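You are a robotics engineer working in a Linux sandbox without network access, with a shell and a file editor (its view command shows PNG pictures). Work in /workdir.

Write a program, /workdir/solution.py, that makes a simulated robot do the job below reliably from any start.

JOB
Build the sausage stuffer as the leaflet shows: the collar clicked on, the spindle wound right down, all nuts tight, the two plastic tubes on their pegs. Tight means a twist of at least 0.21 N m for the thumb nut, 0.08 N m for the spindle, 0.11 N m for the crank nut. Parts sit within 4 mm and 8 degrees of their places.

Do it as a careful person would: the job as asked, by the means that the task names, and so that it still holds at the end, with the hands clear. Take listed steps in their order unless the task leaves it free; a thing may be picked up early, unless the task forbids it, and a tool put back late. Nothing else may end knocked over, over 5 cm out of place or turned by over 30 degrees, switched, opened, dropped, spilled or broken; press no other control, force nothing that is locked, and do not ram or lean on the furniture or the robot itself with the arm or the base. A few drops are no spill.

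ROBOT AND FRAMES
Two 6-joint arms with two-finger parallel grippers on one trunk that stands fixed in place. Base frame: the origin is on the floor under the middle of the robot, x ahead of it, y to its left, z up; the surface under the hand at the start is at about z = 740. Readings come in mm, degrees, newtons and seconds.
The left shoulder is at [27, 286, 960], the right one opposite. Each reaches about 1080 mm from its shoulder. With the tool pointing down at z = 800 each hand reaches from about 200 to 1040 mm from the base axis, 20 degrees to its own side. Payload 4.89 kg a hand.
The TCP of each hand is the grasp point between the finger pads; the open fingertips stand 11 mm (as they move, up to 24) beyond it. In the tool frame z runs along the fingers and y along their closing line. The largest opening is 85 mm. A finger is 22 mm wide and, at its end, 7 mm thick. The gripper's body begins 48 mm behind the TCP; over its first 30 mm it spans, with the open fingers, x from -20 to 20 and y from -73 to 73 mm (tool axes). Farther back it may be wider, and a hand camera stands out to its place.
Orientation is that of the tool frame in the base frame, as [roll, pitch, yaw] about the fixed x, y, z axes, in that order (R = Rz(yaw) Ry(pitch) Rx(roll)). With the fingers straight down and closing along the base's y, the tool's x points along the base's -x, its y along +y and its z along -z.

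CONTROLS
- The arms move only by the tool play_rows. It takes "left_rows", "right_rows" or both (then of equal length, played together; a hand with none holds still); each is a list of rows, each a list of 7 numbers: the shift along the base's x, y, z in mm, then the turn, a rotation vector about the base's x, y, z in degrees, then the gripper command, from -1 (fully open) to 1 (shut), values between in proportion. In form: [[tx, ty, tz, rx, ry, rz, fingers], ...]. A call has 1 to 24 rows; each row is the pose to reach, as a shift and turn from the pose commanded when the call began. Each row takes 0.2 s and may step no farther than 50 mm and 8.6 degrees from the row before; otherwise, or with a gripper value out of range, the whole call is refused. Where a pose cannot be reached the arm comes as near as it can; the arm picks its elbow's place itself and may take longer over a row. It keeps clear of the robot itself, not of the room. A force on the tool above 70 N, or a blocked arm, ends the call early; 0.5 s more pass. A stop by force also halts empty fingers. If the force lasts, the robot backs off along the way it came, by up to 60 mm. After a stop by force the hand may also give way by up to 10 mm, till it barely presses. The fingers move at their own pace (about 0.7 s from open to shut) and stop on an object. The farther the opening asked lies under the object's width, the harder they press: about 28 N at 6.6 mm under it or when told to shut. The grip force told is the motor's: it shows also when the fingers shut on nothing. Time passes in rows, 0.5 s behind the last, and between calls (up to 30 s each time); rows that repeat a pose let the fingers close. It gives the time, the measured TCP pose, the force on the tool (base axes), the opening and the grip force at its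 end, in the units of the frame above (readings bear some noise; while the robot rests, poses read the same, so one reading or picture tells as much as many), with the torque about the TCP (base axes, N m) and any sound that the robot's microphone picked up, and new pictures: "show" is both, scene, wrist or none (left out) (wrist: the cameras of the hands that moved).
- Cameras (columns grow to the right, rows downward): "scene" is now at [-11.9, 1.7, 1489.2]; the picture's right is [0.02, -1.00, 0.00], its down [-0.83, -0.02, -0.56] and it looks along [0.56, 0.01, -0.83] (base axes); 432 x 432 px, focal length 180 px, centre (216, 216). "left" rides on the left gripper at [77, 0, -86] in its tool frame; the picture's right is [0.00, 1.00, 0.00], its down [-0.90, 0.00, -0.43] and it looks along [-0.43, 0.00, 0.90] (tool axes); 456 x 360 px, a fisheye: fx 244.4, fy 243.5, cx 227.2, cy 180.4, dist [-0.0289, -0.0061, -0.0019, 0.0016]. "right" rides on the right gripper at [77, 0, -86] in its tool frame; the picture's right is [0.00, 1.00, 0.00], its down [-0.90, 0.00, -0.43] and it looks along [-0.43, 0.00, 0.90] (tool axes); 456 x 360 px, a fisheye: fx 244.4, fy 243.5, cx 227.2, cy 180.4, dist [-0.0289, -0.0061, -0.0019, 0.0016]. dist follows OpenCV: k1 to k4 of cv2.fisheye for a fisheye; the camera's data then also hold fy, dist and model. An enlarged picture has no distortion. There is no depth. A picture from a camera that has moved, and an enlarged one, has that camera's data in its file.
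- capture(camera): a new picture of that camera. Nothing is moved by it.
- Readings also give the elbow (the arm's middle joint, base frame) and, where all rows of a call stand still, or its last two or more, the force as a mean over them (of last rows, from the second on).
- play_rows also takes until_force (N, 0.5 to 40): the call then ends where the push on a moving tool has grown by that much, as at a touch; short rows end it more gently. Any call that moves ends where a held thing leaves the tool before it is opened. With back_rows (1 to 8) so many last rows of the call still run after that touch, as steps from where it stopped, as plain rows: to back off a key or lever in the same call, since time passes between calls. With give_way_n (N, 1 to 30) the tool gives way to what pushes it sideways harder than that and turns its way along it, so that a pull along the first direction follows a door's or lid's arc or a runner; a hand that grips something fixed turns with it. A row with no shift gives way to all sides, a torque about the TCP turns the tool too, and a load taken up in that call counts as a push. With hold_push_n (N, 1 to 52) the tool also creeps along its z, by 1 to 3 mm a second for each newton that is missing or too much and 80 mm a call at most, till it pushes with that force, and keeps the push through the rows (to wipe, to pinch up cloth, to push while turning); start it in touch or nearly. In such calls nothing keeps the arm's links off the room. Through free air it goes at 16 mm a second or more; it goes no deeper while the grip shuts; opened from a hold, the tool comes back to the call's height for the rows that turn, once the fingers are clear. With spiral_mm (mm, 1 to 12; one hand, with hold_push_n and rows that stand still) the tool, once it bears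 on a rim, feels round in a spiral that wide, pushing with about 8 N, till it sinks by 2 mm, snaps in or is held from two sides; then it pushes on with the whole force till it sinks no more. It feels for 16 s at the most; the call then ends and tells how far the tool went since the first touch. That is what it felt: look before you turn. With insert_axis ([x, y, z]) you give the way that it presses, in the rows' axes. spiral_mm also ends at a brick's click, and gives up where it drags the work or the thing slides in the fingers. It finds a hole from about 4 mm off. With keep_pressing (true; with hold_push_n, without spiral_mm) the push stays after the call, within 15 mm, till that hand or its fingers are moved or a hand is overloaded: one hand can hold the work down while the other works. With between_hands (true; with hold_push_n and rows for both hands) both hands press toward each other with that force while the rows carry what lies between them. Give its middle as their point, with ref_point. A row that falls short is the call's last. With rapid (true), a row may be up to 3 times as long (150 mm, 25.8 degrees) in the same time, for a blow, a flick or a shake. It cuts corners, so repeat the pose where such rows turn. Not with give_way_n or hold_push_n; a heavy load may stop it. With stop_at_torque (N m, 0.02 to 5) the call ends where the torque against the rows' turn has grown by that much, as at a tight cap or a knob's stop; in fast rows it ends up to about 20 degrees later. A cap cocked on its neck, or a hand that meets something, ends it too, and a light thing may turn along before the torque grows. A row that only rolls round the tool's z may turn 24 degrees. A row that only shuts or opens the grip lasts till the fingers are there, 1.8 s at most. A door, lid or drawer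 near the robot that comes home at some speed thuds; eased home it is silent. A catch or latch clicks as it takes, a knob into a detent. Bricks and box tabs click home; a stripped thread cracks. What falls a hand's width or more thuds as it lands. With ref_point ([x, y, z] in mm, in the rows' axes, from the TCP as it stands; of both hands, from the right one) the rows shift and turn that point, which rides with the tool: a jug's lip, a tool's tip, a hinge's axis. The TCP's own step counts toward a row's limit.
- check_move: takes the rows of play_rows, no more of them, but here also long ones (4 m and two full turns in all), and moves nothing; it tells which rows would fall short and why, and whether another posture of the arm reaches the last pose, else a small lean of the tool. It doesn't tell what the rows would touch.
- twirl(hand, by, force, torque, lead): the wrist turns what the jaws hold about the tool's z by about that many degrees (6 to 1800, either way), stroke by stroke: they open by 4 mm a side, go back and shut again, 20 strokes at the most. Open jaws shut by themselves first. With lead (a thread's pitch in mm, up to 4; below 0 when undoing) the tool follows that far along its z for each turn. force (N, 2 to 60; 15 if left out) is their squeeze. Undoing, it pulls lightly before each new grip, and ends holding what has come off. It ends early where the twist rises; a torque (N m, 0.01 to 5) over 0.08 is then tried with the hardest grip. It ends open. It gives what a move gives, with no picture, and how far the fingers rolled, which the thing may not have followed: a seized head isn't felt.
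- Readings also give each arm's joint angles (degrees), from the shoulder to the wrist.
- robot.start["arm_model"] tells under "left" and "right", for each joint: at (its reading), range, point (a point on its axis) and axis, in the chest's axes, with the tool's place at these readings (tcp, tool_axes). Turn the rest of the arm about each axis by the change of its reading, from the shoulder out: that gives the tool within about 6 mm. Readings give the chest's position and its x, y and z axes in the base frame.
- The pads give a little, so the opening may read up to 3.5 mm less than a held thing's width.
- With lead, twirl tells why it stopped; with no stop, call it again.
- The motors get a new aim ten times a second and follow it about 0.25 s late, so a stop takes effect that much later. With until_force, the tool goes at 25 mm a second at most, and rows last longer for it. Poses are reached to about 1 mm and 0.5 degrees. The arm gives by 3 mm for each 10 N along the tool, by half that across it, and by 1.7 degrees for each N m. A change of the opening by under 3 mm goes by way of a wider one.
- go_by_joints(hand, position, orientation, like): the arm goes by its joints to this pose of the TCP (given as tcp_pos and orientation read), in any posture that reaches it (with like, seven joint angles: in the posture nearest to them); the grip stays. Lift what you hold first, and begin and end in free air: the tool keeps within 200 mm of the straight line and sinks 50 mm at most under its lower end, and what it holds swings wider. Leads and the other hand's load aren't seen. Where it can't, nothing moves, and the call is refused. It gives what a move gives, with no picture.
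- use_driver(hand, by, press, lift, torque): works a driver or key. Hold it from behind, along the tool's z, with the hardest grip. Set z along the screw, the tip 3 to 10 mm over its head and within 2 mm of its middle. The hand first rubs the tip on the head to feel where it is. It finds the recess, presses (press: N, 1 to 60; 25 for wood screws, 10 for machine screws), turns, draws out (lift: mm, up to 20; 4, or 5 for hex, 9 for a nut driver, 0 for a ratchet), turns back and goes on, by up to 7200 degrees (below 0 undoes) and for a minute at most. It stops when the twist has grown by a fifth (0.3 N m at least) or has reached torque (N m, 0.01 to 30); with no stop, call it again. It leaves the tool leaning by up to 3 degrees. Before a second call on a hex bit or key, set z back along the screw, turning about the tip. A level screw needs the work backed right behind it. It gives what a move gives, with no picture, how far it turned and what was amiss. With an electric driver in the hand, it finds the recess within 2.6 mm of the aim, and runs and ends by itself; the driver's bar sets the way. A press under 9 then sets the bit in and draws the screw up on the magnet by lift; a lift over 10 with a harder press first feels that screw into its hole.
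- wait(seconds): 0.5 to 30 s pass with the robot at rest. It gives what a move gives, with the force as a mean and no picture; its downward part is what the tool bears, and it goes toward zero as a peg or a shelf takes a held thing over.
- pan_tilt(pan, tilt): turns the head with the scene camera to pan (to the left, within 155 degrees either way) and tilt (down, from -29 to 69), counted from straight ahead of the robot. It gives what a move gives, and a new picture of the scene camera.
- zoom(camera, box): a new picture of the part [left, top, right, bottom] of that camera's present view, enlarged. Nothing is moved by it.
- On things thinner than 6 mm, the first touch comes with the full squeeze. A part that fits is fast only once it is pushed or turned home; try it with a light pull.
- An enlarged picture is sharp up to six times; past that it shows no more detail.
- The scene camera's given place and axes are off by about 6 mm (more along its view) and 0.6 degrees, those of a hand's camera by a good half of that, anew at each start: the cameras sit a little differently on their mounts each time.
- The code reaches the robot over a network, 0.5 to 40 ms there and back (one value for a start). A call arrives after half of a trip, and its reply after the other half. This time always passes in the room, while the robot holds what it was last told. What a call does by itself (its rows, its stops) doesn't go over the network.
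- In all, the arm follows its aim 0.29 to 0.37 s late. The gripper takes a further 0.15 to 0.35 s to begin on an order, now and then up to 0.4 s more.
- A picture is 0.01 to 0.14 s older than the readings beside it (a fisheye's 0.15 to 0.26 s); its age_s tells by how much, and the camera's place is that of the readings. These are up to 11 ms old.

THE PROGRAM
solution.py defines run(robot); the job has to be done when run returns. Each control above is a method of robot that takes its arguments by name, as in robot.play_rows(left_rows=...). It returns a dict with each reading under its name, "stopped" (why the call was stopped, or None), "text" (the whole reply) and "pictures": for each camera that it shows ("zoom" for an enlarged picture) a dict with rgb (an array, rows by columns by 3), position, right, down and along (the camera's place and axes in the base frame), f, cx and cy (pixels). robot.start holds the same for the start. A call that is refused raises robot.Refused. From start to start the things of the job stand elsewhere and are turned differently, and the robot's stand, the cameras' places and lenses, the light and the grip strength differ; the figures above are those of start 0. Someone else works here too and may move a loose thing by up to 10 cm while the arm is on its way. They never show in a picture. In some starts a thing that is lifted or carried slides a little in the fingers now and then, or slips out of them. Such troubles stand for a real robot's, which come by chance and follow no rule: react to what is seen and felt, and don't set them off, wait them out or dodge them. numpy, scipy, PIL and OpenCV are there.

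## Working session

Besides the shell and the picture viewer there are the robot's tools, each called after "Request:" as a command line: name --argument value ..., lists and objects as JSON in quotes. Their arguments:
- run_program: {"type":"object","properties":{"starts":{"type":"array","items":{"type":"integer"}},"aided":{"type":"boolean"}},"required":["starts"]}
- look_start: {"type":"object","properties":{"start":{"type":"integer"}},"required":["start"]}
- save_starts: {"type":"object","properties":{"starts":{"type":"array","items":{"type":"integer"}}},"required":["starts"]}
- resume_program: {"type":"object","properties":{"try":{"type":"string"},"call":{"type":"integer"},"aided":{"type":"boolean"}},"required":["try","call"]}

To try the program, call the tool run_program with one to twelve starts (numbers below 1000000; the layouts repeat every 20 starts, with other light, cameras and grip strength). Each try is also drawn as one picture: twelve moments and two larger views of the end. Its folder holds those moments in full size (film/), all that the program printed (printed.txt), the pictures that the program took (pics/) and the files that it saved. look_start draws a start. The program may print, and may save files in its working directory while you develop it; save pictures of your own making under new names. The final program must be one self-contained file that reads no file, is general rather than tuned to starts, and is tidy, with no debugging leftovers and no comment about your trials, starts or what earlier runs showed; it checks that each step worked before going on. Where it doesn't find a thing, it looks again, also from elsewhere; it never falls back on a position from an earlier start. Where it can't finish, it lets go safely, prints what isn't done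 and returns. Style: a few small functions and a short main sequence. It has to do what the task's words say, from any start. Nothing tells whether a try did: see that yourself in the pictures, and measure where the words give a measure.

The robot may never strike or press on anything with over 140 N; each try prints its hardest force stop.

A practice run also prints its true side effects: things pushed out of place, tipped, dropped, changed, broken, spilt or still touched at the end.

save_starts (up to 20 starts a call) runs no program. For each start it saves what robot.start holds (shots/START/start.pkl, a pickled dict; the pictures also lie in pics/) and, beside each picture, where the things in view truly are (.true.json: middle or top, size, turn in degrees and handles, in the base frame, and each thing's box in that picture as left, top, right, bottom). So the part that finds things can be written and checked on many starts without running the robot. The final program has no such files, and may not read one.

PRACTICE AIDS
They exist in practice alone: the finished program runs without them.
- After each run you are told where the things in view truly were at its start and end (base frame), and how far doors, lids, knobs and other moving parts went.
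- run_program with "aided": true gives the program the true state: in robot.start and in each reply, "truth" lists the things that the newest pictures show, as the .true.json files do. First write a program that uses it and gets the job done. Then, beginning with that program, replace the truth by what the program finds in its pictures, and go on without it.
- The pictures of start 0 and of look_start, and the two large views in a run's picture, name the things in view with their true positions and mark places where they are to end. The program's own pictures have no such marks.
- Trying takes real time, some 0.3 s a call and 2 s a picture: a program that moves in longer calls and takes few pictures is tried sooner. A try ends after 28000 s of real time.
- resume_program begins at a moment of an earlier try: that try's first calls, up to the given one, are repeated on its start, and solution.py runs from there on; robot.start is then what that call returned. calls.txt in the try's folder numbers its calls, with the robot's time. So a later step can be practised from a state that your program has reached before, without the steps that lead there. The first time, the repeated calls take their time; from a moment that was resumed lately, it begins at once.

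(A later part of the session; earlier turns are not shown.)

```bash
cd /workdir && cat src/c_vision.py src/d_finding.py
```

```text
# ---------------------------------------------------------------- measuring in pictures

def camera_pose(picture):
    axes = np.column_stack([picture["right"], picture["down"], picture["along"]])
    return pose_of(picture["position"], Rotation.from_matrix(axes).as_matrix())


class View:
    """An undistorted picture with its camera. `screens` are shapes that may stand in its way."""

    def __init__(self, picture, error=np.zeros(7), screens=()):
        self.picture, self.rgb, self.screens = picture, picture["rgb"], list(screens)
        self.centre = np.array([picture["cx"], picture["cy"]]) - 0.25
        self.correct(error)
        smooth = cv2.GaussianBlur(np.log(self.rgb.astype(np.float32) + 50), (0, 0), 0.8)
        self.slopes = [cv2.Sobel(smooth, cv2.CV_32F, *order, scale=1 / 8) for order in ((1, 0), (0, 1))]

    def correct(self, error):
        """Allows for the camera's error: a shift, a turn and a change of focal length in percent."""
        self.pose = camera_pose(self.picture) @ nudged(np.eye(4), error[:6])
        self.eye, self.f = self.pose[:3, 3], self.picture["f"] * (1 + error[6] / 100)

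    def project(self, points):
        local = (points - self.eye) @ self.pose[:3, :3]
        return self.centre + self.f * local[..., :2] / np.maximum(local[..., 2:], 1)

    def frames(self, pixels):
        return ((pixels > 3) & (pixels < np.array(self.rgb.shape[1::-1]) - 4)).all(-1)

    def shows(self, points, shapes):
        """Which points lie in the picture and are hidden by none of the (model, pose) shapes."""
        seen = self.frames(self.project(points))
        for model, pose in [*shapes, *self.screens]:
            if seen.any():
                seen[seen] = ~model.hides(pose, points[seen], self.eye)
        return seen

    def covered(self, shapes):
        """Which pixels the shapes cover."""
        covered = np.zeros(self.rgb.shape[:2], bool)
        for solid, pose in ((solid, pose) for model, pose in shapes for solid in model.solids):
            points = apply(pose @ solid.at, solid.skin)
            pixels = self.project(points)
            framed = self.frames(pixels)
            if framed.any():
                dots = np.zeros(covered.shape, np.uint8)
                dots[tuple(np.rint(pixels[framed, ::-1]).astype(int).T)] = 1
                grain = solid.spacing * self.f / np.median(norm(points[framed] - self.eye, axis=1))
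                covered |= cv2.dilate(dots, np.ones((2 * int(0.7 * grain) + 3,) * 2, np.uint8)) > 0
        return covered

    def normals(self, points, tangents):
        along = unit(self.project(points + 0.1 * tangents) - self.project(points))
        return np.stack([-along[..., 1], along[..., 0]], -1)

    def edge_strength(self, pixels, normals):
        """How strongly the picture changes across, and not along, lines with these normals."""
        gx, gy = (cv2.remap(slope, pixels.astype(np.float32), None, cv2.INTER_LINEAR) for slope in self.slopes)
        nx, ny = normals[:, None, None, 0], normals[:, None, None, 1]
        return np.maximum(norm(gx * nx + gy * ny, axis=-1) - norm(gy * nx - gx * ny, axis=-1), 0)

    def find_edges(self, points, tangents, reach):
        """For each point: the way that moves it across its edge, the way to the edge found (mm), and its weight."""
        pixels, normals = self.project(points), self.normals(points, tangents)
        local = (points - self.eye) @ self.pose[:3, :3]
        scale = local[:, 2] / self.f
        reach = max(reach / scale.mean(), 1.2)
        offsets = np.arange(-int(2.2 * reach) - 2, int(2.2 * reach) + 3)
        strength = self.edge_strength(pixels[:, None] + offsets[:, None] * normals[:, None], normals)
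        before, here, after = strength[:, :-2], strength[:, 1:-1], strength[:, 2:]
        merit = np.where((here > before) & (here >= after), here ** 2 / (here ** 2 + EDGE ** 2), 0)
        best = np.arange(len(points)), (merit * np.exp(-0.5 * (offsets[1:-1] / reach) ** 2)).argmax(1)
        fraction = 0.5 * (before - after)[best] / np.minimum((before - 2 * here + after)[best], -1e-9)
        gap = offsets[1:-1][best[1]] + fraction.clip(-0.5, 0.5)
        across = at_height(normals, -(normals * local[:, :2]).sum(1) / local[:, 2]) @ self.pose[:3, :3].T
        return across, gap * scale, merit[best] / (1 + (gap / reach) ** 2) ** 2


EDGE = 0.014
FREE = np.array([30, 30, 30, 30, 30, 30.0])
LEVEL = np.array([30, 30, 30, 0.01, 0.01, 30.0])


def visible_contour(model, pose, view, others=(), most=600):
    """The model's edge points that the view shows, in the model's own frame."""
    points, tangents = model.contour(pose, view.eye)
    chosen = np.flatnonzero(view.frames(view.project(points)))
    chosen = chosen[::len(chosen) // (2 * most) + 1]
    chosen = chosen[view.shows(points[chosen], [(model, pose), *others])]
    return apply(inv(pose), points[chosen]), tangents[chosen] @ pose[:3, :3]


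def visible_contours(model, pose, views, others=()):
    contours = [(view, *visible_contour(model, pose, view, others)) for view in views]
    return [contour for contour in contours if len(contour[1]) > 8]


def lever(points, across, pivot):
    """How a small shift (mm) and turn about the pivot (degrees) move the points across their edges."""
    return np.hstack([across, np.radians(np.cross(points - pivot, across))])


def fit(model, pose, views, others=(), slack=FREE, reaches=(3, 1.5, 0.8, 0.4), axes=np.eye(3)):
    """Moves a model onto the edges in the views; `slack` is how far it may stray along and about `axes`.

    Returns its pose and the share of its edges that were found.
    """
    start, support = pose, 0.0
    both = np.kron(np.eye(2), axes)
    stiffness = both @ np.diag(1 / slack ** 2) @ both.T
    for reach in reaches:
        contours = visible_contours(model, pose, views, others)
        for _ in range(3 if contours else 0):
            matrix, pull, weights = stiffness.copy(), stiffness @ step_to(pose, start), []
            for view, points, tangents in contours:
                points = apply(pose, points)
                across, gap, weight = view.find_edges(points, tangents @ pose[:3, :3].T, reach)
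                rows = lever(points, across, pose[:3, 3])
                matrix += rows.T * weight @ rows / reach ** 2
                pull += rows.T @ (weight * gap) / reach ** 2
                weights.append(weight)
            pose = nudged(pose, np.linalg.solve(matrix + 0.02 * np.eye(6) / reach ** 2, pull))
            support = np.concatenate(weights).mean()
    return pose, support


def calibrate(model, pose, views, slack=LEVEL):
    """Fits a thing's pose together with the error of the camera that took the views. Returns both."""
    start, error = pose, np.zeros(7)
    stiffness = 10 * np.diag(1 / np.r_[slack, 3, 3, 6, 0.4, 0.4, 0.4, 0.3] ** 2)
    for reach in (8, 5, 3, 2, 1, 0.7, 0.5):
        contours = visible_contours(model, pose, views)
        for _ in range(4):
            matrix, pull = stiffness.copy(), stiffness @ np.r_[step_to(pose, start), -error]
            for view, points, tangents in contours:
                points = apply(pose, points)
                across, gap, weight = view.find_edges(points, tangents @ pose[:3, :3].T, reach)
                local, sideways = apply(inv(view.pose), points), across @ view.pose[:3, :3]
                rows = np.column_stack([lever(points, across, pose[:3, 3]), -lever(local, sideways, 0),
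                                        (local * sideways)[:, :2].sum(1) / 100])
                matrix += rows.T * weight @ rows / reach ** 2
                pull += rows.T @ (weight * gap) / reach ** 2
            step = np.linalg.solve(matrix, pull)
            pose, error = nudged(pose, step[:6]), error + step[6:]
            for view in views:
                view.correct(error)
    return pose, error


# ---------------------------------------------------------------- finding things

MATERIALS = {  # mean and spread of brightness, redness and yellowness, against the table's white
    "white": ((-0.1, 0.02, 0.03), (0.28, 0.05, 0.06)), "wood": ((-0.4, 0.2, 0.32), (0.25, 0.05, 0.07)),
    "red": ((-0.85, 0.75, 0.1), (0.4, 0.25, 0.13)), "brass": ((-0.6, 0.3, 0.75), (0.5, 0.15, 0.2)),
    "blue": ((-0.75, -0.3, -0.35), (0.35, 0.14, 0.14)), "black": ((-1.35, 0.1, 0.12), (0.38, 0.12, 0.15)),
    "steel": ((-0.45, 0.07, 0.09), (0.45, 0.1, 0.14))}
DIRECTIONS = 8


def edge_clues(view):
    """For each direction, how much each pixel looks like a sharp edge that runs that way."""
    (gx, gy), edges = view.slopes, []
    for way in np.arange(DIRECTIONS) * np.pi / DIRECTIONS:
        nx, ny = np.float32([np.cos(way), np.sin(way)])
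        across, along = (np.sqrt(cv2.transform(slope * slope, np.ones((1, 3))))
                         for slope in (gx * nx + gy * ny, gy * nx - gx * ny))
        strength = np.maximum(across - along, 0)
        sharp = np.maximum(strength - 0.9 * cv2.GaussianBlur(strength, (0, 0), 2), 0) ** 2
        edges.append(cv2.GaussianBlur(sharp / (sharp + SHARP ** 2), (0, 0), 0.9))
    return 4 * (np.array(edges) - 0.5 * np.mean(edges, 0) - 0.12)


def colour_clues(rgb, white, bare):
    """For each material, how much more each pixel looks like it than like its surroundings."""
    def tones(picture):
        r, g, b = np.log((picture + np.float32(8)) / np.float32(white + 8)).transpose(2, 0, 1)
        return (r + g + b) / 3, r - g, g - b

    def likeness(mean, spread):
        return (1 + sum(((t - m) / s) ** 2 for t, m, s in zip(tone, mean, spread)) / 8) ** -5 / np.prod(spread)

    tone = tones(cv2.GaussianBlur(rgb, (0, 0), 0.7))
    around = cv2.resize(cv2.medianBlur(cv2.resize(rgb, None, fx=0.2, fy=0.2), 21), rgb.shape[1::-1])
    odds = {name: likeness(*material) for name, material in MATERIALS.items()}
    odds["steel"] = 0.7 * odds["steel"] + 0.25 * odds["white"] + 0.05 * odds["wood"]
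    usual = (0.4 * likeness(tones(around), (0.25, 0.05, 0.06)) + 0.5 * np.where(bare, odds["white"], odds["wood"])
             + 0.04 * sum(odds.values()))
    return 0.5 * np.log(np.array(list(odds.values())) / usual).clip(-2, 2).astype("f")


SHARP = 0.007


class Clues:
    """What speaks for and against an edge of each direction, and for each material, in each pixel of a view."""

    def __init__(self, view, white, grounds=(), shapes=()):
        self.view = view
        self.maps = np.concatenate([edge_clues(view), colour_clues(view.rgb, white, ~view.covered(grounds))])
        self.maps[:, [0, -1]] = self.maps[:, :, [0, -1]] = 0
        self.explain([*view.screens, *shapes])
        for ground in grounds:
            self.explain_edges(*ground)

    def explain(self, shapes):
        """Blanks what known things cover."""
        self.maps[:, self.view.covered(shapes)] = 0

    def explain_edges(self, model, pose):
        """Blanks the edges of a known thing on which others may stand."""
        points, tangents = visible_contour(model, pose, self.view, most=3000)
        points, tangents = apply(pose, points), tangents @ pose[:3, :3].T
        ends = np.rint(np.stack([self.view.project(points + way * tangents) for way in (-2, 2)], 1)).astype("i")
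        directions = self.directions(points, tangents)
        for way, edges in enumerate(self.maps[:DIRECTIONS]):
            near = list(ends[(directions - way + 1) % DIRECTIONS < 3])
            edges[(cv2.polylines(np.zeros(edges.shape, np.uint8), near, False, 1, 3) > 0) & (edges > 0)] = 0

    def directions(self, points, tangents):
        normals = self.view.normals(points, tangents)
        return np.rint(np.arctan2(normals[:, 1], normals[:, 0]) / np.pi * DIRECTIONS).astype(int) % DIRECTIONS

    def rate(self, model, poses, count):
        """How well the model fits the picture at each of some poses that are much alike."""
        view, typical = self.view, poses[len(poses) // 2]
        sight = unit(apply(inv(typical), view.eye) - model.middle)
        points, tangents, materials = sketch(model, tuple(np.rint(4 * sight)), count)
        directions = self.directions(apply(typical, points[:len(tangents)]), tangents @ typical[:3, :3].T)
        shares = np.bincount(directions)[directions] ** -0.6
        weights = np.r_[shares / shares.sum(), np.full(len(materials), 1 / len(materials))].astype("f")
        lens = np.array([[view.f, 0, view.centre[0] + 0.5], [0, view.f, view.centre[1] + 0.5], [0, 0, 1]])
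        matrices = (lens @ inv(view.pose)[:3] @ poses).astype("f").transpose(1, 0, 2)
        u, v, depth = matrices @ at_height(points, 1).T.astype("f")
        height, width = self.maps.shape[1:]
        column, row = (u / depth).clip(0, width - 1).astype("i"), (v / depth).clip(0, height - 1).astype("i")
        return self.maps.take((np.r_[directions, materials] * height + row) * width + column) @ weights


@functools.cache
def sketch(model, sight, count):
    """Some edge points with their directions and some surface points with their materials, seen from one side."""
    sight = unit(np.array(sight))
    eye = model.middle + 500 * sight

    def spread_out(points):
        chosen = np.random.default_rng(0).permutation(len(points))[:600]
        chosen = chosen[~model.hides(np.eye(4), points[chosen], eye)]
        cells = np.rint(np.cross(points[chosen], sight) / (1 + model.radius / 20))
        return chosen[np.sort(np.unique(cells, axis=0, return_index=True)[1])]

    points, tangents = model.contour(np.eye(4), eye)
    edge, skin = spread_out(points)[:count], spread_out(model.skin)[:count // 2]
    materials = [DIRECTIONS + list(MATERIALS).index(colour) for colour in model.colours[skin]]
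    return np.vstack([points[edge], model.skin[skin]]), tangents[edge], materials


def rate(model, poses, clues, count=120):
    return sum(clue.rate(model, poses, count) for clue in clues) / len(clues)


def scan(model, attitudes, low, high, levels, clues, grain=4, count=8):
    """The best places between two corners for a model that stands on one of the levels in one of the attitudes."""
    found = []
    tiles = [np.array_split(np.arange(a, b, grain), int((b - a) / 170) + 1) for a, b in zip(low, high)]
    for attitude in attitudes:
        rest = shift(*-apply(attitude, model.middle)[:2], -apply(attitude, model.skin)[:, 2].min()) @ attitude
        for xs, ys in itertools.product(*tiles):
            places = np.stack(np.meshgrid(xs, ys, levels), -1).reshape(-1, 3)
            poses = np.tile(rest, (len(places), 1, 1))
            poses[:, :3, 3] += places
            likely = np.sort(np.argsort(rate(model, poses, clues, 14))[-len(poses) // 25:])
            poses, places = poses[likely], places[likely]
            scores = rate(model, poses, clues)
            for _ in range(2):
                best = scores.argmax()
                found.append((scores[best], poses[best].copy()))
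                scores[np.abs(places - places[best]).max(1) < 17] = -9
    kept = []
    for _, pose in sorted(found, key=lambda entry: -entry[0]):
        if len(kept) < count and all(np.abs(apply(pose - other, model.skin[::50])).max() > 15 for other in kept):
            kept.append(pose)
    return kept


def climb(model, pose, clues, slack=np.array([3, 3, 3, 10, 10, 10])):
    """Improves a pose by trying ever smaller changes. Returns its score and the pose."""
    random = np.random.default_rng(0)
    slack = slack * np.repeat([1, min(1, 25 / model.radius)], 3)
    for size in (1, 1, 1, 0.7, 0.7, 0.5, 0.3, 0.2):
        steps = size * slack * random.normal(size=(201, 6))
        steps[100] = 0
        poses = np.tile(pose, (len(steps), 1, 1))
        poses[:, :3, :3] = Rotation.from_rotvec(steps[:, 3:], degrees=True).as_matrix() @ pose[:3, :3]
        poses[:, :3, 3] += steps[:, :3] + (pose - poses)[:, :3, :3] @ model.middle
        scores = rate(model, poses, clues)
        pose = poses[scores.argmax()]
    return scores.max(), pose


def best_turn(detail, pose, views, others, angles):
    """The pose turned about its z so that a small detail of the thing lies on the most edges."""
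    def evidence(turned):
        return sum((view.find_edges(apply(turned, points), tangents @ turned[:3, :3].T, 1)[2] - 0.3).sum()
                   for view, points, tangents in visible_contours(detail, turned, views, others))

    return max((pose @ turn("z", a) for a in angles), key=evidence)
```

```bash
cd /workdir && cat src/e_robot.py src/f_things.py
```

```text
# ---------------------------------------------------------------- room to move

def fingertip(opening):
    """How far the fingertips stand beyond the TCP."""
    return np.sqrt(57 ** 2 - (opening / 2 - 5) ** 2) - 32.5


ACROSS = turn("xyz", 90, 0, 90)
WRIST = (block("black", 40, 84, 0, 0, -100, -48, spacing=4), rod("black", (38, -150), (38, -100), spacing=5),
         block("black", 24, 28, -43, 0, -122, -83, spacing=4))
HOUSING = Model(block("black", 60, 28, 65, 0, -112, -80, spacing=4))


@functools.cache
def gripper(opening):
    inner, tip = opening / 2, fingertip(opening)
    pad = [(inner, tip), (inner + 7, tip), (inner + 7, tip - 38), (inner, tip - 38)]
    back = [(inner + 6, tip - 6), (inner + 13.5, tip - 9), (inner + 13.5, tip - 38), (inner + 6, tip - 38)]
    links = [(inner, tip - 38), (inner + 18, tip - 36), (inner + 30, tip - 45), (max(inner + 30, 62), -64),
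             (68, -92), (12, -92), (12, -48)]
    return Model(*WRIST, *(Solid("black", np.multiply(outline, (side, 1)), span=(-half, half), at=ACROSS, spacing=fine)
                           for outline, half, fine in ((pad, 11, 2), (back, 7.5, 3), (links, 19.5, 4))
                           for side in SIDES))


class Terrain:
    """The height of the things on the table, in cells of 1 mm."""
    CORNER, SIZE = np.array([0, -1100]), (1300, 2200)

    def __init__(self, shapes, table):
        self.heights, self.grown = np.zeros(self.SIZE, np.uint16), {}
        self.table = table
        for model, pose in shapes:
            points = apply(pose, model.skin)
            np.maximum.at(self.heights, self.cells(points), (10 * (points[:, 2] - table)).clip(0).astype(np.uint16))

    def cells(self, points):
        return tuple(np.rint(points[:, :2] - self.CORNER).astype(int).clip(0, np.subtract(self.SIZE, 1)).T)

    def room(self, points, margin):
        """How far the points could sink, with everything grown sideways by the margin."""
        if margin not in self.grown:
            kernel = cv2.getStructuringElement(cv2.MORPH_ELLIPSE if 2 < margin < 10 else cv2.MORPH_RECT,
                                               (2 * margin + 1,) * 2)
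            self.grown[margin] = cv2.dilate(self.heights, kernel)
        return (points[:, 2] - self.table - self.grown[margin][self.cells(points)] / 10).min()


class Arm:
    """The joints of one arm."""
    BALL = 60 * unit(np.array([way for way in itertools.product((-1, 0, 1), repeat=3) if any(way)], float))

    def __init__(self, start, name):
        chain, chest = start["arm_model"][name], pose_of(start["chest position"], np.transpose(start["chest axes"]))
        self.rest, self.limits = np.array(chain["at"]), np.array(chain["range"])
        self.points, self.axes = apply(chest, chain["point"]), np.array(chain["axis"]) @ chest[:3, :3].T
        self.tool = chest @ pose_of(chain["tcp"], np.transpose(chain["tool_axes"]))
        self.shoulder = self.points[0]

    def forward(self, joints):
        """The tool's pose, and a point and the axis of each joint."""
        carried, points, axes = np.eye(4), [], []
        for point, axis, change in zip(self.points, self.axes, joints - self.rest):
            points.append(apply(carried, point))
            axes.append(carried[:3, :3] @ axis)
            turned = cv2.Rodrigues(axis * np.radians(change))[0]
            carried = carried @ pose_of(point - turned @ point, turned)
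        return carried @ self.tool, np.array(points), np.array(axes)

    def inverse(self, pose):
        """The joint angles for a pose, or None if it is not comfortably within reach."""
        joints = self.rest.copy()
        for _ in range(25):
            tool, points, axes = self.forward(joints)
            error = step_to(tool, pose)
            if norm(error) < 0.2:
                joints[6] = (joints[6] + 180) % 360 - 180
                spare = np.minimum(joints - self.limits[:, 0], self.limits[:, 1] - joints)[self.axes.any(1)]
                return joints if spare.min() > 10 and 25 < joints[5] < 155 else None
            jacobian = np.hstack([np.radians(np.cross(axes, tool[:3, 3] - points)), axes]).T
            step = np.linalg.lstsq(jacobian, error, rcond=None)[0]
            joints += step * min(1, 25 / np.abs(step[:6]).max())
        return None

    def skin(self, joints):
        """Points round the forearm and the wrist."""
        points = self.forward(joints)[1][3:]
        middles = np.vstack([np.linspace(a, b, int(norm(b - a) / 40) + 2) for a, b in zip(points, points[1:])])
        return (middles[:, None] + self.BALL).reshape(-1, 3)


# ---------------------------------------------------------------- a hand

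class Trouble(Exception):
    """Something did not go as planned."""


def between(start, end, pace=45.0, swing=8.0):
    """Poses that lead straight from one pose to another, in steps of at most `pace` mm and `swing` degrees."""
    step = step_to(start, end)
    count = int(max(norm(step[:3]) / pace, norm(step[3:]) / swing)) + 1
    return [nudged(start, step * k / count) for k in range(1, count + 1)]


class Hand:
    """One arm with its gripper and its camera."""
    SIGHT = turn("y", -10)

    def __init__(self, robot, name):
        self.robot, self.name, self.side = robot, name, 1 if name == "left" else -1
        self.arm, self.lens = Arm(robot.start, name), robot.start["pictures"][name]
        self.read(robot.start)
        self.mount, self.error = inv(self.pose) @ camera_pose(self.lens), np.zeros(7)
        self.asked, self.load, self.grip, self.white = self.opening, None, None, None

    def read(self, reply):
        position, orientation, self.opening, self.force, self.joints = (
            np.array(reply[f"{self.name}_{key}"])[()]
            for key in ("tcp_pos", "orientation", "opening", "wrist_force", "joint angles"))
        self.pose = shift(*position) @ turn("xyz", *orientation)
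        self.stopped, self.report = reply["stopped"], reply["text"]

    def play(self, poses, **options):
        """Goes through the poses, and tells whether it got to the last."""
        origin, command = self.pose, float(np.clip(1 - self.asked / 42.5, -1, 1))
        for first in range(0, len(poses), 24):
            batch = poses[first:first + 24]
            rows = [[*step_to(origin, pose).tolist(), command] for pose in batch]
            self.read(self.robot.play_rows(**{f"{self.name}_rows": rows}, **options))
            if self.stopped:
                return False
            origin = batch[-1]
        return True

    def move(self, goal, pace=45.0, **options):
        return self.play(between(self.pose, goal, pace), **options)

    def slide(self, way, pace, **options):
        return self.move(shift(*way) @ self.pose, pace, **options)

    def settle(self, goal, point=np.zeros(3), axis=None):
        """Corrects the pose until a point of the tool lies on the line through its goal along the axis."""
        axis = goal[:3, 2] if axis is None else axis
        for attempt in range(6):
            miss = apply(goal, point) - apply(self.pose, point)
            askew = norm(step_to(self.pose, goal)[3:]) > 0.45 + 0.1 * attempt
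            if not askew and norm(np.cross(miss, axis)) < 0.4 + 0.05 * attempt and abs(miss @ axis) < 2:
                return
            self.follow(between(self.pose, goal if askew else shift(*miss) @ self.pose, 8))

    def follow(self, poses):
        if not self.play(poses):
            raise Trouble(f"the {self.name} hand was stopped: {self.stopped}")

    def fingers(self, opening):
        self.asked = opening
        self.play([self.pose] * 2)

    def skin(self, pose):
        """Points on the gripper and on what it holds."""
        skins = [gripper(round(self.opening)).skin, HOUSING.skin]
        if self.load:
            skins.append(apply(self.load.in_hand, self.load.model.skin))
        return apply(pose, np.vstack(skins)[::5])

    def route(self, goal, terrain):
        """Poses that lead up, across and down to the goal, clear of the terrain; None if there are none."""
        for height in min(self.pose[2, 3], goal[2, 3]) + np.arange(0, 400, 20):
            ends = [shift(z=max(height - pose[2, 3], 0)) @ pose for pose in (self.pose, goal)]
            if min(terrain.room(self.skin(pose), 20) for pose in ends) < 12:
                continue
            first, last = (self.arm.inverse(pose) for pose in ends)
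            if last is None:
                return None
            first = self.joints if first is None else first
            postures = np.linspace(first, last, int(np.abs(last - first).max() / 1.5) + 2)
            across = [self.arm.forward(joints)[0] for joints in postures]
            if all(terrain.room(np.vstack([self.skin(pose), self.arm.skin(joints)]), 20) > 11
                   for pose, joints in zip(across[::2], postures[::2])):
                return [*between(self.pose, ends[0]), *thinned(across), *between(ends[1], goal), goal, goal]
        return None

    def travel(self, goal, terrain):
        route = self.route(goal, terrain)
        if route is None:
            raise Trouble(f"the {self.name} hand finds no way")
        self.follow(route)

    def vantage(self, point, distance, bearing, tilt):
        """The pose from which the camera sees the point past the fingers, looking along the bearing."""
        axes = turn("z", bearing) @ turn("y", -tilt) @ DOWN @ inv(self.SIGHT)
        return shift(*point) @ axes @ shift(*(-self.mount[:3, 3] - distance * self.SIGHT[:3, 2]))

    def view(self, point, radius):
        """An enlarged picture of what lies within the radius of the point."""
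        lens, local = self.lens, apply(inv(self.pose @ self.mount), point)
        off_axis = np.radians(angle(local, UP))
        bent = off_axis * np.polyval([*lens["dist"][::-1], 1], off_axis ** 2)
        size = np.array(lens["rgb"].shape[1::-1])
        half = np.clip(lens["f"] * np.arctan(radius / norm(local)), size[0] / 12, size[1] / 2)
        middle = np.clip([lens["cx"], lens["cy"]] + lens["f"] * bent * unit(local[:2]), half, size - half)
        picture = self.robot.zoom(camera=self.name, box=[*(middle - half), *(middle + half)])["pictures"]["zoom"]
        return View(picture, self.error, [(gripper(round(self.opening)), self.pose)])


def thinned(poses):
    """As few of the poses as keep each step within what a row may take."""
    kept = poses[:1]
    for pose, following in zip(poses[1:], poses[2:]):
        if len(between(kept[-1], following)) > 1:
            kept.append(pose)
    return kept + poses[-1:]


# ---------------------------------------------------------------- the parts, their grips and their places

ROUND = range(0, 360, 15)
UPRIGHT = np.eye(4)


@dataclasses.dataclass(eq=False)
class Grip:
    """The tool's pose on a part, the opening that it comes with, the part's width there and the opening that holds."""
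    pose: np.ndarray
    opening: float
    width: float
    holding: float
    merit: float = 0.0


def grips(width, point, depth, spins=ROUND, lean=0, flips=(0,), inside=False, merit=0.0):
    """Grips whose fingertips reach so deep beyond a point of the part, spun about the part's z."""
    reach = turn("y", lean), DOWN @ shift(z=depth - fingertip(width))
    options = [(width - 9, width + 9, 0)] if inside else [(width + 14, width - 9, 0), (width + 7, width - 9, -1.5)]
    return [Grip(turn("z", spin) @ shift(*point) @ reach[0] @ turn("z", flip) @ reach[1],
                 opening, width, max(holding, 0), merit + less)
            for spin in spins for flip in flips for opening, holding, less in options]


@dataclasses.dataclass(eq=False)
class Thing:
    name: str
    model: Model
    pose: np.ndarray = None


@dataclasses.dataclass(eq=False)
class Part(Thing):
    side: int = 1                   # the board on which to look first
    home: np.ndarray = None         # its holder on that board
    rests: tuple = (UPRIGHT,)       # the ways in which it may lie, the likeliest first
    turns: tuple = ROUND            # turns about its z that leave it the same
    grips: list = ()
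    seat: np.ndarray = None         # its place on the base
    around: Thing = None            # the part on whose axis it goes
    entry: float = 0.0              # how far from its place it first meets the others
    drop: float = 0.0               # how far above its place the fingers must let it go
    in_hand: np.ndarray = None
    placed: bool = False


def leaflet_parts():
    """The parts in the order of the leaflet."""
    def lying(*degrees):
        return [turn("y", degree) for degree in degrees]

    def plastic_tube(name, model, width, side):
        return Part(name, model, side=-1, rests=(UPRIGHT, *lying(-98)), grips=grips(width, (0, 0, 84.7), 26),
                    seat=shift(-68, 73 * side, DECK), entry=15.5)

    barrel = Part("barrel", BARREL, turns=(0,), grips=grips(3.5, (0, 44, 84.7), 28, flips=(0, 180)),
                  seat=shift(z=DECK), entry=16.5)
    piston = Part("piston", PISTON, home=shift(112.7, 74.4, 8), grips=grips(15.7, (0, 0, 91.6), 26),
                  seat=shift(z=18.5), around=barrel, entry=82.5)
    return [
        barrel,
        Part("steel tube", STEEL_TUBE, home=shift(-47.5, -106, 26) @ SPOUTWARD, rests=lying(-90, -95),
             grips=grips(20, (0, 0, 50), 6.5, spins=(0,), lean=90, flips=(0, 180)), turns=(0,),
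             seat=shift(-51, 0, 34) @ SPOUTWARD, entry=20.5),
        Part("fork", FORK, home=shift(21, -85.7, 8), turns=(0, 180), grips=grips(58.8, (0, 0, 57.6), 18, (0, 180)),
             seat=shift(-57.65, 0, DECK), entry=20),
        piston,
        Part("seal", SEAL, grips=grips(49.7, (0, 0, 2.3), 0, inside=True), seat=shift(z=25.9), around=barrel,
             entry=75, drop=40),
        Part("seal plate", PLATE, grips=grips(27.7, (0, 0, 17.8), 9), seat=shift(z=33.5), around=piston,
             entry=77, drop=22),
        Part("collar", COLLAR, grips=grips(26.6, (0, 0, 13.6), 8), seat=shift(z=51.3), around=piston,
             entry=59, drop=8),
        *(Part("spacer", SPACER, side=-1, home=shift(125.3, 76.7 + 27.5 * side, 8), grips=grips(15.8, (0, 0, 124.7), 28),
               seat=shift(0, ROD_Y * side, DECK), entry=155.3) for side in SIDES),
        Part("bridge", BRIDGE, side=-1, turns=(0, 180), seat=shift(z=140.7), entry=30.5,
             grips=[grip for y in (0, 20, -20, 40, -40) for grip in grips(29.8, (y, 0, 11.7), 9.5, (90, 270),
                                                                           merit=-abs(y) / 15)]),
        *(Part("washer", WASHER, side=-1, home=shift(-19.5, 76.7 + 27.5 * side, 16), grips=grips(21, (0, 0, 0), 2),
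               seat=shift(0, ROD_Y * side, 152.4), entry=19, drop=3.5) for side in SIDES),
        *(Part("thumb nut", THUMB_NUT, side=-1, grips=grips(29.4, (0, 0, 10), 7.5),
               seat=shift(0, ROD_Y * side, 155.3), entry=16) for side in SIDES),
        Part("spindle", SPINDLE, side=-1, grips=grips(29.3, (0, 0, 75), 12), seat=shift(z=110.1), entry=49.5),
        Part("crank", CRANK, side=-1, rests=(UPRIGHT, turn("x", 90), turn("x", -90)), turns=(0,),
             grips=grips(26.8, (0, 0, 11.9), 9, (0, 180)), seat=shift(z=185.1) @ turn("z", -90), entry=11.6),
        Part("crank nut", CRANK_NUT, side=-1, grips=grips(25.7, (0, 0, 16), 11), seat=shift(z=197), entry=10.7),
        plastic_tube("white tube", WHITE_TUBE, 14.8, 1),
        plastic_tube("black tube", BLACK_TUBE, 10.1, -1)]


SEARCH_ORDER = (BARREL, PISTON, SEAL, PLATE, STEEL_TUBE, FORK, COLLAR, BRIDGE, CRANK, SPACER, BLACK_TUBE, THUMB_NUT,
                CRANK_NUT, WASHER, WHITE_TUBE, SPINDLE)
```

```bash
cd /workdir && cat src/g_bench.py src/h_work.py
```

```text
# ---------------------------------------------------------------- what stands where

TABLE = 740.0
FLAT = np.array([3, 3, 0, 0, 0, 10])
ON_TABLE = np.array([30, 30, 0.01, 0.01, 0.01, 30])
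CLUTTER = Model(block("white", 700, 1300, 0, 0, 135, 140, spacing=12))
BODY, SPOUT = (Model(solid) for solid in BARREL.solids)


def spun(rest, angles=ROUND):
    return [turn("z", a) @ rest for a in angles]


def best_place(model, attitudes, middle, reach, levels, clues, grain, slack):
    candidates = scan(model, attitudes, middle[:2] - reach, middle[:2] + reach, levels, clues, grain)
    return max((climb(model, pose, clues, slack) for pose in candidates), key=lambda found: found[0])


def whiteness(views):
    return np.percentile(np.vstack([view.rgb[::4, ::4].reshape(-1, 3) for view in views]), 80, axis=0)


class Bench:
    """The hands and all that is known of the table."""

    def __init__(self, robot):
        self.robot, self.parts = robot, leaflet_parts()
        self.hands = {1: Hand(robot, "left"), -1: Hand(robot, "right")}
        self.base, self.leaflet = Thing("base", BASE), Thing("leaflet", LEAFLET)
        self.boards = {1: Thing("left board", LEFT_BOARD), -1: Thing("right board", RIGHT_BOARD)}
        self.unseen = Thing("what has not been seen yet", CLUTTER, shift(600, 0, TABLE))
        self.table = TABLE

    def shapes(self, *without):
        things = [self.base, self.leaflet, *self.boards.values(), *self.parts]
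        return [(thing.model, thing.pose) for thing in things if thing.pose is not None and thing not in without]

    def terrain(self, *without):
        unseen = [] if self.unseen.pose is None else [(self.unseen.model, self.unseen.pose)]
        return Terrain(self.shapes(*without) + unseen, self.table)

    def park(self, hand):
        goal = shift(400, 520 * hand.side, self.table + 350) @ DOWN
        if norm(step_to(hand.pose, goal)) > 10:
            hand.travel(goal, self.terrain())

    def use(self, hand):
        self.park(self.hands[-hand.side])
        return hand

    def look(self, hand, point, radius, distance, bearing, tilt):
        """A view of the point from about this distance, bearing and tilt."""
        terrain, natural = self.terrain(), heading(point - hand.arm.shoulder)
        offset = (bearing - natural + 180) % 360 - 180
        for share, farther, lean in itertools.product((1, 0.75, 0.5, 0.25, 0), (0, 50, -50, 100), (0, 10, -10, 20)):
            pose = hand.vantage(point, distance + farther, natural + share * offset, tilt + lean)
            if terrain.room(hand.skin(pose), 20) > 12 and hand.arm.inverse(pose) is not None:
                if route := hand.route(pose, terrain):
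                    hand.follow(route)
                    return hand.view(point, radius)
        raise Trouble(f"the {hand.name} hand finds no place to look from")

    def clues(self, hand, views, *without):
        grounds = [(thing.model, thing.pose) for thing in (self.base, *self.boards.values()) if thing.pose is not None]
        shapes = self.shapes(self.base, *self.boards.values(), *without) + [(Model(*BASE.solids[1:]), self.base.pose)]
        return [Clues(view, hand.white, grounds, shapes) for view in views]

    def overlook(self):
        """Finds the base and the leaflet with the head camera."""
        def zoom(point, half):
            middle = View(self.robot.capture(camera="scene")["pictures"]["scene"]).project(point)
            return View(self.robot.zoom(camera="scene", box=[*(middle - half), *(middle + half)])["pictures"]["zoom"])

        middle = np.array([600, -50, self.table])
        wide = zoom(middle, 125)
        clues = [Clues(wide, whiteness([wide]))]
        _, pose = best_place(BASE, spun(UPRIGHT, range(0, 360, 10)), middle, (280, 400), [self.table], clues, 8, FLAT)
        close = [Clues(zoom(apply(pose, BASE.middle), 50), whiteness([wide]))]
        score, self.base.pose = max((climb(BASE, pose @ turn("z", a), close, FLAT) for a in (0, 90, 180, 270)),
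                                    key=lambda found: found[0])
        clues[0].explain(self.shapes())
        _, self.leaflet.pose = best_place(LEAFLET, spun(UPRIGHT, range(-12, 13, 3)), self.base.pose[:3, 3] + (300, 0, 0),
                                          (150, 250), [self.table], clues, 6, FLAT)

    def calibrate(self, hand):
        """Measures the hand camera's error, the base and the leaflet in views from all round."""
        middle, rough = self.base.pose[:3, 3] + 40 * UP, self.base.pose
        views = [self.look(hand, middle, 135, distance, bearing * hand.side, tilt) for distance, bearing, tilt
                 in ((400, 50, 25), (300, 0, 40), (380, -30, 10), (330, -70, 38), (400, -130, 20))]
        hand.white = whiteness(views)
        clues = [Clues(view, hand.white) for view in views[::2]]
        _, pose = best_place(BASE, [shift(*-rough[:3, 3]) @ rough @ turn("z", a) for a in (0, 180)], middle, 30,
                             [self.table], clues, 3, FLAT)
        self.base.pose, hand.error = calibrate(BASE, pose, views)
        self.table = self.base.pose[2, 3]
        self.leaflet.pose, _ = fit(LEAFLET, shift(*(self.base.pose - rough)[:3, 3]) @ self.leaflet.pose, views,
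                                   self.shapes(self.leaflet), ON_TABLE, (15, 8, 5, 3))

    def survey(self, hand):
        """Finds the board on this hand's side and the parts on and round it."""
        board, middle = self.boards[hand.side], self.base.pose[:3, 3] + (-10, 285 * hand.side, 10)
        views = [self.look(hand, middle, 310, 520, bearing * hand.side, 28) for bearing in (-45, 30, 105)]
        _, pose = best_place(board.model, spun(UPRIGHT, range(-12, 13, 3)), middle, 120, [self.table],
                             [Clues(view, hand.white, (), self.shapes()) for view in views], 5, FLAT)
        board.pose, _ = fit(board.model, pose, views, self.shapes(), ON_TABLE, (5, 3, 1.5, 0.8))
        clues = self.clues(hand, views)
        for part in sorted(self.parts, key=lambda part: SEARCH_ORDER.index(part.model)):
            if part.side == hand.side:
                self.find(part, views, clues, board.pose[:3, 3] + (40, 0, 0), (280, 330))
                for clue in clues:
                    clue.explain([(part.model, part.pose)])

    def find(self, part, views, clues, middle, reach):
        """Looks for a part in its holder, and else anywhere within reach of the middle, however it may lie."""
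        model, score, part.pose = BODY if part.model is BARREL else part.model, -np.inf, None
        if part.home is not None:
            score, pose = climb(model, self.boards[part.side].pose @ part.home, clues, np.array([1, 1, 1, 2, 2, 2]))
        for rest in part.rests if score < 0.15 else ():
            if score < 1.9:
                same = rest is UPRIGHT and (model is BODY or part.turns is ROUND)
                span = 180 if rest is UPRIGHT and 180 in part.turns else 360
                attitudes = spun(rest, [0] if same else np.arange(0, span, min(15, 550 / model.radius)))
                found = best_place(model, attitudes, middle, reach, self.table + np.array([0, 8, 16]), clues,
                                   3 if same else 5, np.array([3, 3, 3, 10, 10, 10]))
                score, pose = found if found[0] > score else (score, pose)
        pose, _ = fit(model, pose, views, self.shapes(), reaches=(2, 1.2, 0.8))
        if model is BODY:
            pose = best_turn(SPOUT, pose, views, [*self.shapes(), (BODY, pose)], range(0, 360, 4))
        part.pose = squared(part, pose)
        return score


def squared(part, pose):
    """The pose of a round part, turned about its axis so that its x points as far up as it can."""
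    if len(part.model.solids) > 1 or part.model.solids[0].span:
        return pose
    return pose @ turn("z", heading(pose[2, :2] + 0.02 * pose[0, :2]))


# ---------------------------------------------------------------- taking and putting

MARGINS = (1, 2, 3, 5, 8, 12)
TOUCH = 4.0
HELD = np.array([2, 0.5, 0.8, 0.7, 3, 2])


def clearance(terrain, pose, opening):
    """How far the gripper keeps from everything beside it, at this pose and on the straight way to it."""
    skin = np.vstack([gripper(round(opening)).skin[::2], HOUSING.skin])
    points = apply(pose, skin) - np.outer(np.clip(-skin[:, 2] / 10, 0, 8), UP)
    if pose[2, 2] > -0.99:
        points = np.vstack([points - back * pose[:3, 2] for back in (0, 8, 20, 40)])
    return max(itertools.takewhile(lambda margin: terrain.room(points, margin) > 0.4, MARGINS), default=0)


def ease(hand, pose, way):
    """How well the arm likes a pose, and to back away from it by the way: 0 at best."""
    postures = [hand.arm.inverse(end) for end in (pose, shift(*way) @ pose)]
    if any(joints is None for joints in postures):
        return -np.inf
    return -(postures[0][6] / 90) ** 2


def seat_of(bench, part):
    """Where the part is to end, on the axis of the part that it goes around."""
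    seat = bench.base.pose @ part.seat
    if part.around:
        seat[:2, 3] = apply(part.around.pose, (0, 0, part.around.model.skin[:, 2].max()))[:2]
    return seat


def best_seat(hand, part, seat, in_hand, opening, terrain):
    """Of the turns of a seat that leave the part the same: the merit and the pose of the one that suits the hand."""
    def rated(twin):
        pose = twin @ shift(z=part.drop) @ inv(in_hand)
        room = clearance(terrain, pose, opening)
        return (3 * np.log(room) + ease(hand, pose, (part.entry + 20) * twin[:3, 2]) if room else -np.inf), twin

    return max((rated(seat @ turn("z", a)) for a in part.turns[::1 + len(part.turns) // 20]), key=lambda r: r[0])


def choose_grip(bench, hand, part):
    terrain, seat = bench.terrain(part), seat_of(bench, part)
    rated = []
    for grip in part.grips:
        if room := clearance(terrain, part.pose @ grip.pose, max(grip.opening, grip.width)):
            rated.append((3 * np.log(room) + grip.merit + ease(hand, part.pose @ grip.pose, 60 * UP), grip))
    best, chosen, seats = -np.inf, None, {}
    for merit, grip in sorted(rated, key=lambda r: -r[0]):
        if merit + 3 * np.log(MARGINS[-1]) > best:
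            key = np.round(grip.pose[2], 1).tobytes() if part.turns is ROUND else grip.pose.tobytes()
            if key not in seats:
                seats[key] = best_seat(hand, part, seat, inv(grip.pose), grip.width + 6, terrain)[0]
            if merit + seats[key] > best:
                best, chosen = merit + seats[key], grip
    if chosen is None:
        raise Trouble(f"there is no room to grip the {part.name}")
    return chosen


def measure(bench, part, views):
    pose, support = fit(part.model, part.pose, views, bench.shapes(part))
    if support < 0.25:
        raise Trouble(f"the {part.name} is not where it was")
    part.pose = squared(part, pose)


def take(bench, part):
    hand = bench.use(bench.hands[part.side])
    grip = choose_grip(bench, hand, part)
    middle, radius = apply(part.pose, part.model.middle), part.model.radius + 15
    facing, natural = heading(-(part.pose @ grip.pose)[:3, 0]), heading(middle - hand.arm.shoulder)
    aside = facing + (80 if np.sin(np.radians(natural - facing)) > 0 else -80)
    hand.asked = grip.opening
    views = [bench.look(hand, middle, radius, 200 + part.model.radius, aside, 32)]
    terrain = bench.terrain()
    for back in range(35, 200, 10):
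        above = part.pose @ grip.pose @ shift(z=-back)
        if terrain.room(hand.skin(above), 5) > 8:
            break
    hand.travel(above, terrain)
    views.append(hand.view(middle, radius))
    before = part.pose @ grip.pose
    measure(bench, part, views)
    goal = part.pose @ grip.pose
    if part.turns is ROUND or part.model is STEEL_TUBE:
        goal = min((part.pose @ turn("z", a) @ grip.pose for a in range(0, 360, 3)),
                   key=lambda pose: norm(step_to(pose, before)[3:]))
    if not hand.play([*between(hand.pose, goal @ shift(z=-back)), *between(goal @ shift(z=-back), goal, 5)],
                     until_force=TOUCH):
        raise Trouble(f"the fingers met something on the way to the {part.name}")
    hand.fingers(grip.holding)
    if not -5 < hand.opening - grip.width < 4:
        raise Trouble(f"the fingers missed the {part.name}")
    offset = step_to(hand.pose, goal)[:3] @ hand.pose[:3, :3]
    part.in_hand = shift(offset[0], 0, offset[2]) @ inv(goal) @ part.pose
    hand.load, hand.grip, part.pose = part, grip, None
    hand.slide(40 * UP, 10)


def check_load(bench, hand):
    """Measures how the part sits in the fingers."""
    part = hand.load
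    pose = hand.pose @ part.in_hand
    view = hand.view(apply(pose, part.model.middle), part.model.radius + 8)
    pose, support = fit(part.model, pose, [view], slack=HELD, axes=hand.pose[:3, :3], reaches=(2, 1, 0.6, 0.3))
    part.in_hand = inv(hand.pose) @ pose


def hover(bench, hand, seat):
    """Brings the part to just short of where it enters its place. Returns the seat, turned as it suits the hand."""
    part, terrain = hand.load, bench.terrain()
    _, seat = best_seat(hand, part, seat, part.in_hand, hand.opening + 6, terrain)
    hand.travel(seat @ shift(z=part.entry + 18) @ inv(part.in_hand), terrain)
    check_load(bench, hand)
    hand.settle(seat @ shift(z=part.entry + 5) @ inv(part.in_hand), part.in_hand[:3, 3], seat[:3, 2])
    return seat


def height(hand, seat):
    """How far the part in the hand is from its seat, along the way in."""
    return (inv(seat) @ hand.pose @ hand.load.in_hand)[2, 3]


def lower(hand, seat, goal):
    """Feeds the part in until it is so far from its seat, feeling for the way if it bears on a rim."""
    part, inward = hand.load, -seat[:3, 2]
    past = max(part.entry - 4, goal)
    if not hand.slide(inward * (height(hand, seat) - past), 1.5, until_force=TOUCH) and height(hand, seat) > goal + 3:
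        hand.play([hand.pose] * 2, hold_push_n=9, spiral_mm=4, insert_axis=inward.tolist())
    if height(hand, seat) > goal + 8:
        hand.slide(inward * (height(hand, seat) - goal - 5), 5, until_force=TOUCH + 2)
    hand.slide(inward * (height(hand, seat) - goal + (0 if part.drop else 2.5)), 1.5, until_force=TOUCH)


def let_go(hand, seat):
    part, grip = hand.load, hand.grip
    part.pose, hand.load = hand.pose @ part.in_hand, None
    part.pose = shift(*(-seat[:3, 2] * (inv(seat) @ part.pose)[2, 3])) @ part.pose
    hand.fingers(grip.width + np.clip(grip.opening - grip.width, -7, 7))


def withdraw(hand, way):
    hand.slide(-hand.pose[:3, 2] * way, 12)


def click(hand, seat):
    """Pushes the collar down with the fingertips, one on each side of the stem."""
    withdraw(hand, 14)
    hand.fingers(19)
    hand.slide(-12 * UP, 3, until_force=TOUCH)
    hand.play([hand.pose] * 12, hold_push_n=15)
    hand.play([hand.pose] * 12, hold_push_n=35)


def inspect(bench, hand, part, seat):
    """Looks whether the part sits in its place."""
    middle = apply(seat, part.model.middle)
    natural = heading(middle - hand.arm.shoulder)
    views = [bench.look(hand, middle, part.model.radius + 25, 240, natural + aside, 12 if part.around else 35)
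             for aside in (-45, 45)]
    part.pose, support = fit(part.model, part.pose, views, bench.shapes(part))
    part.placed = True


def install(bench, part):
    take(bench, part)
    hand = bench.hands[part.side]
    seat = hover(bench, hand, seat_of(bench, part))
    lower(hand, seat, part.drop)
    let_go(hand, seat)
    if part.model is COLLAR:
        click(hand, seat)
    withdraw(hand, 35 + part.drop)
    inspect(bench, hand, part, seat)


def prepare(bench):
    for hand in bench.hands.values():
        bench.park(hand)
    bench.overlook()
    for hand in bench.hands.values():
        bench.calibrate(bench.use(hand))
        bench.survey(hand)
    bench.unseen.pose = None


def run(robot):
    bench = Bench(robot)
    prepare(bench)
    for part in bench.parts:
        install(bench, part)
```

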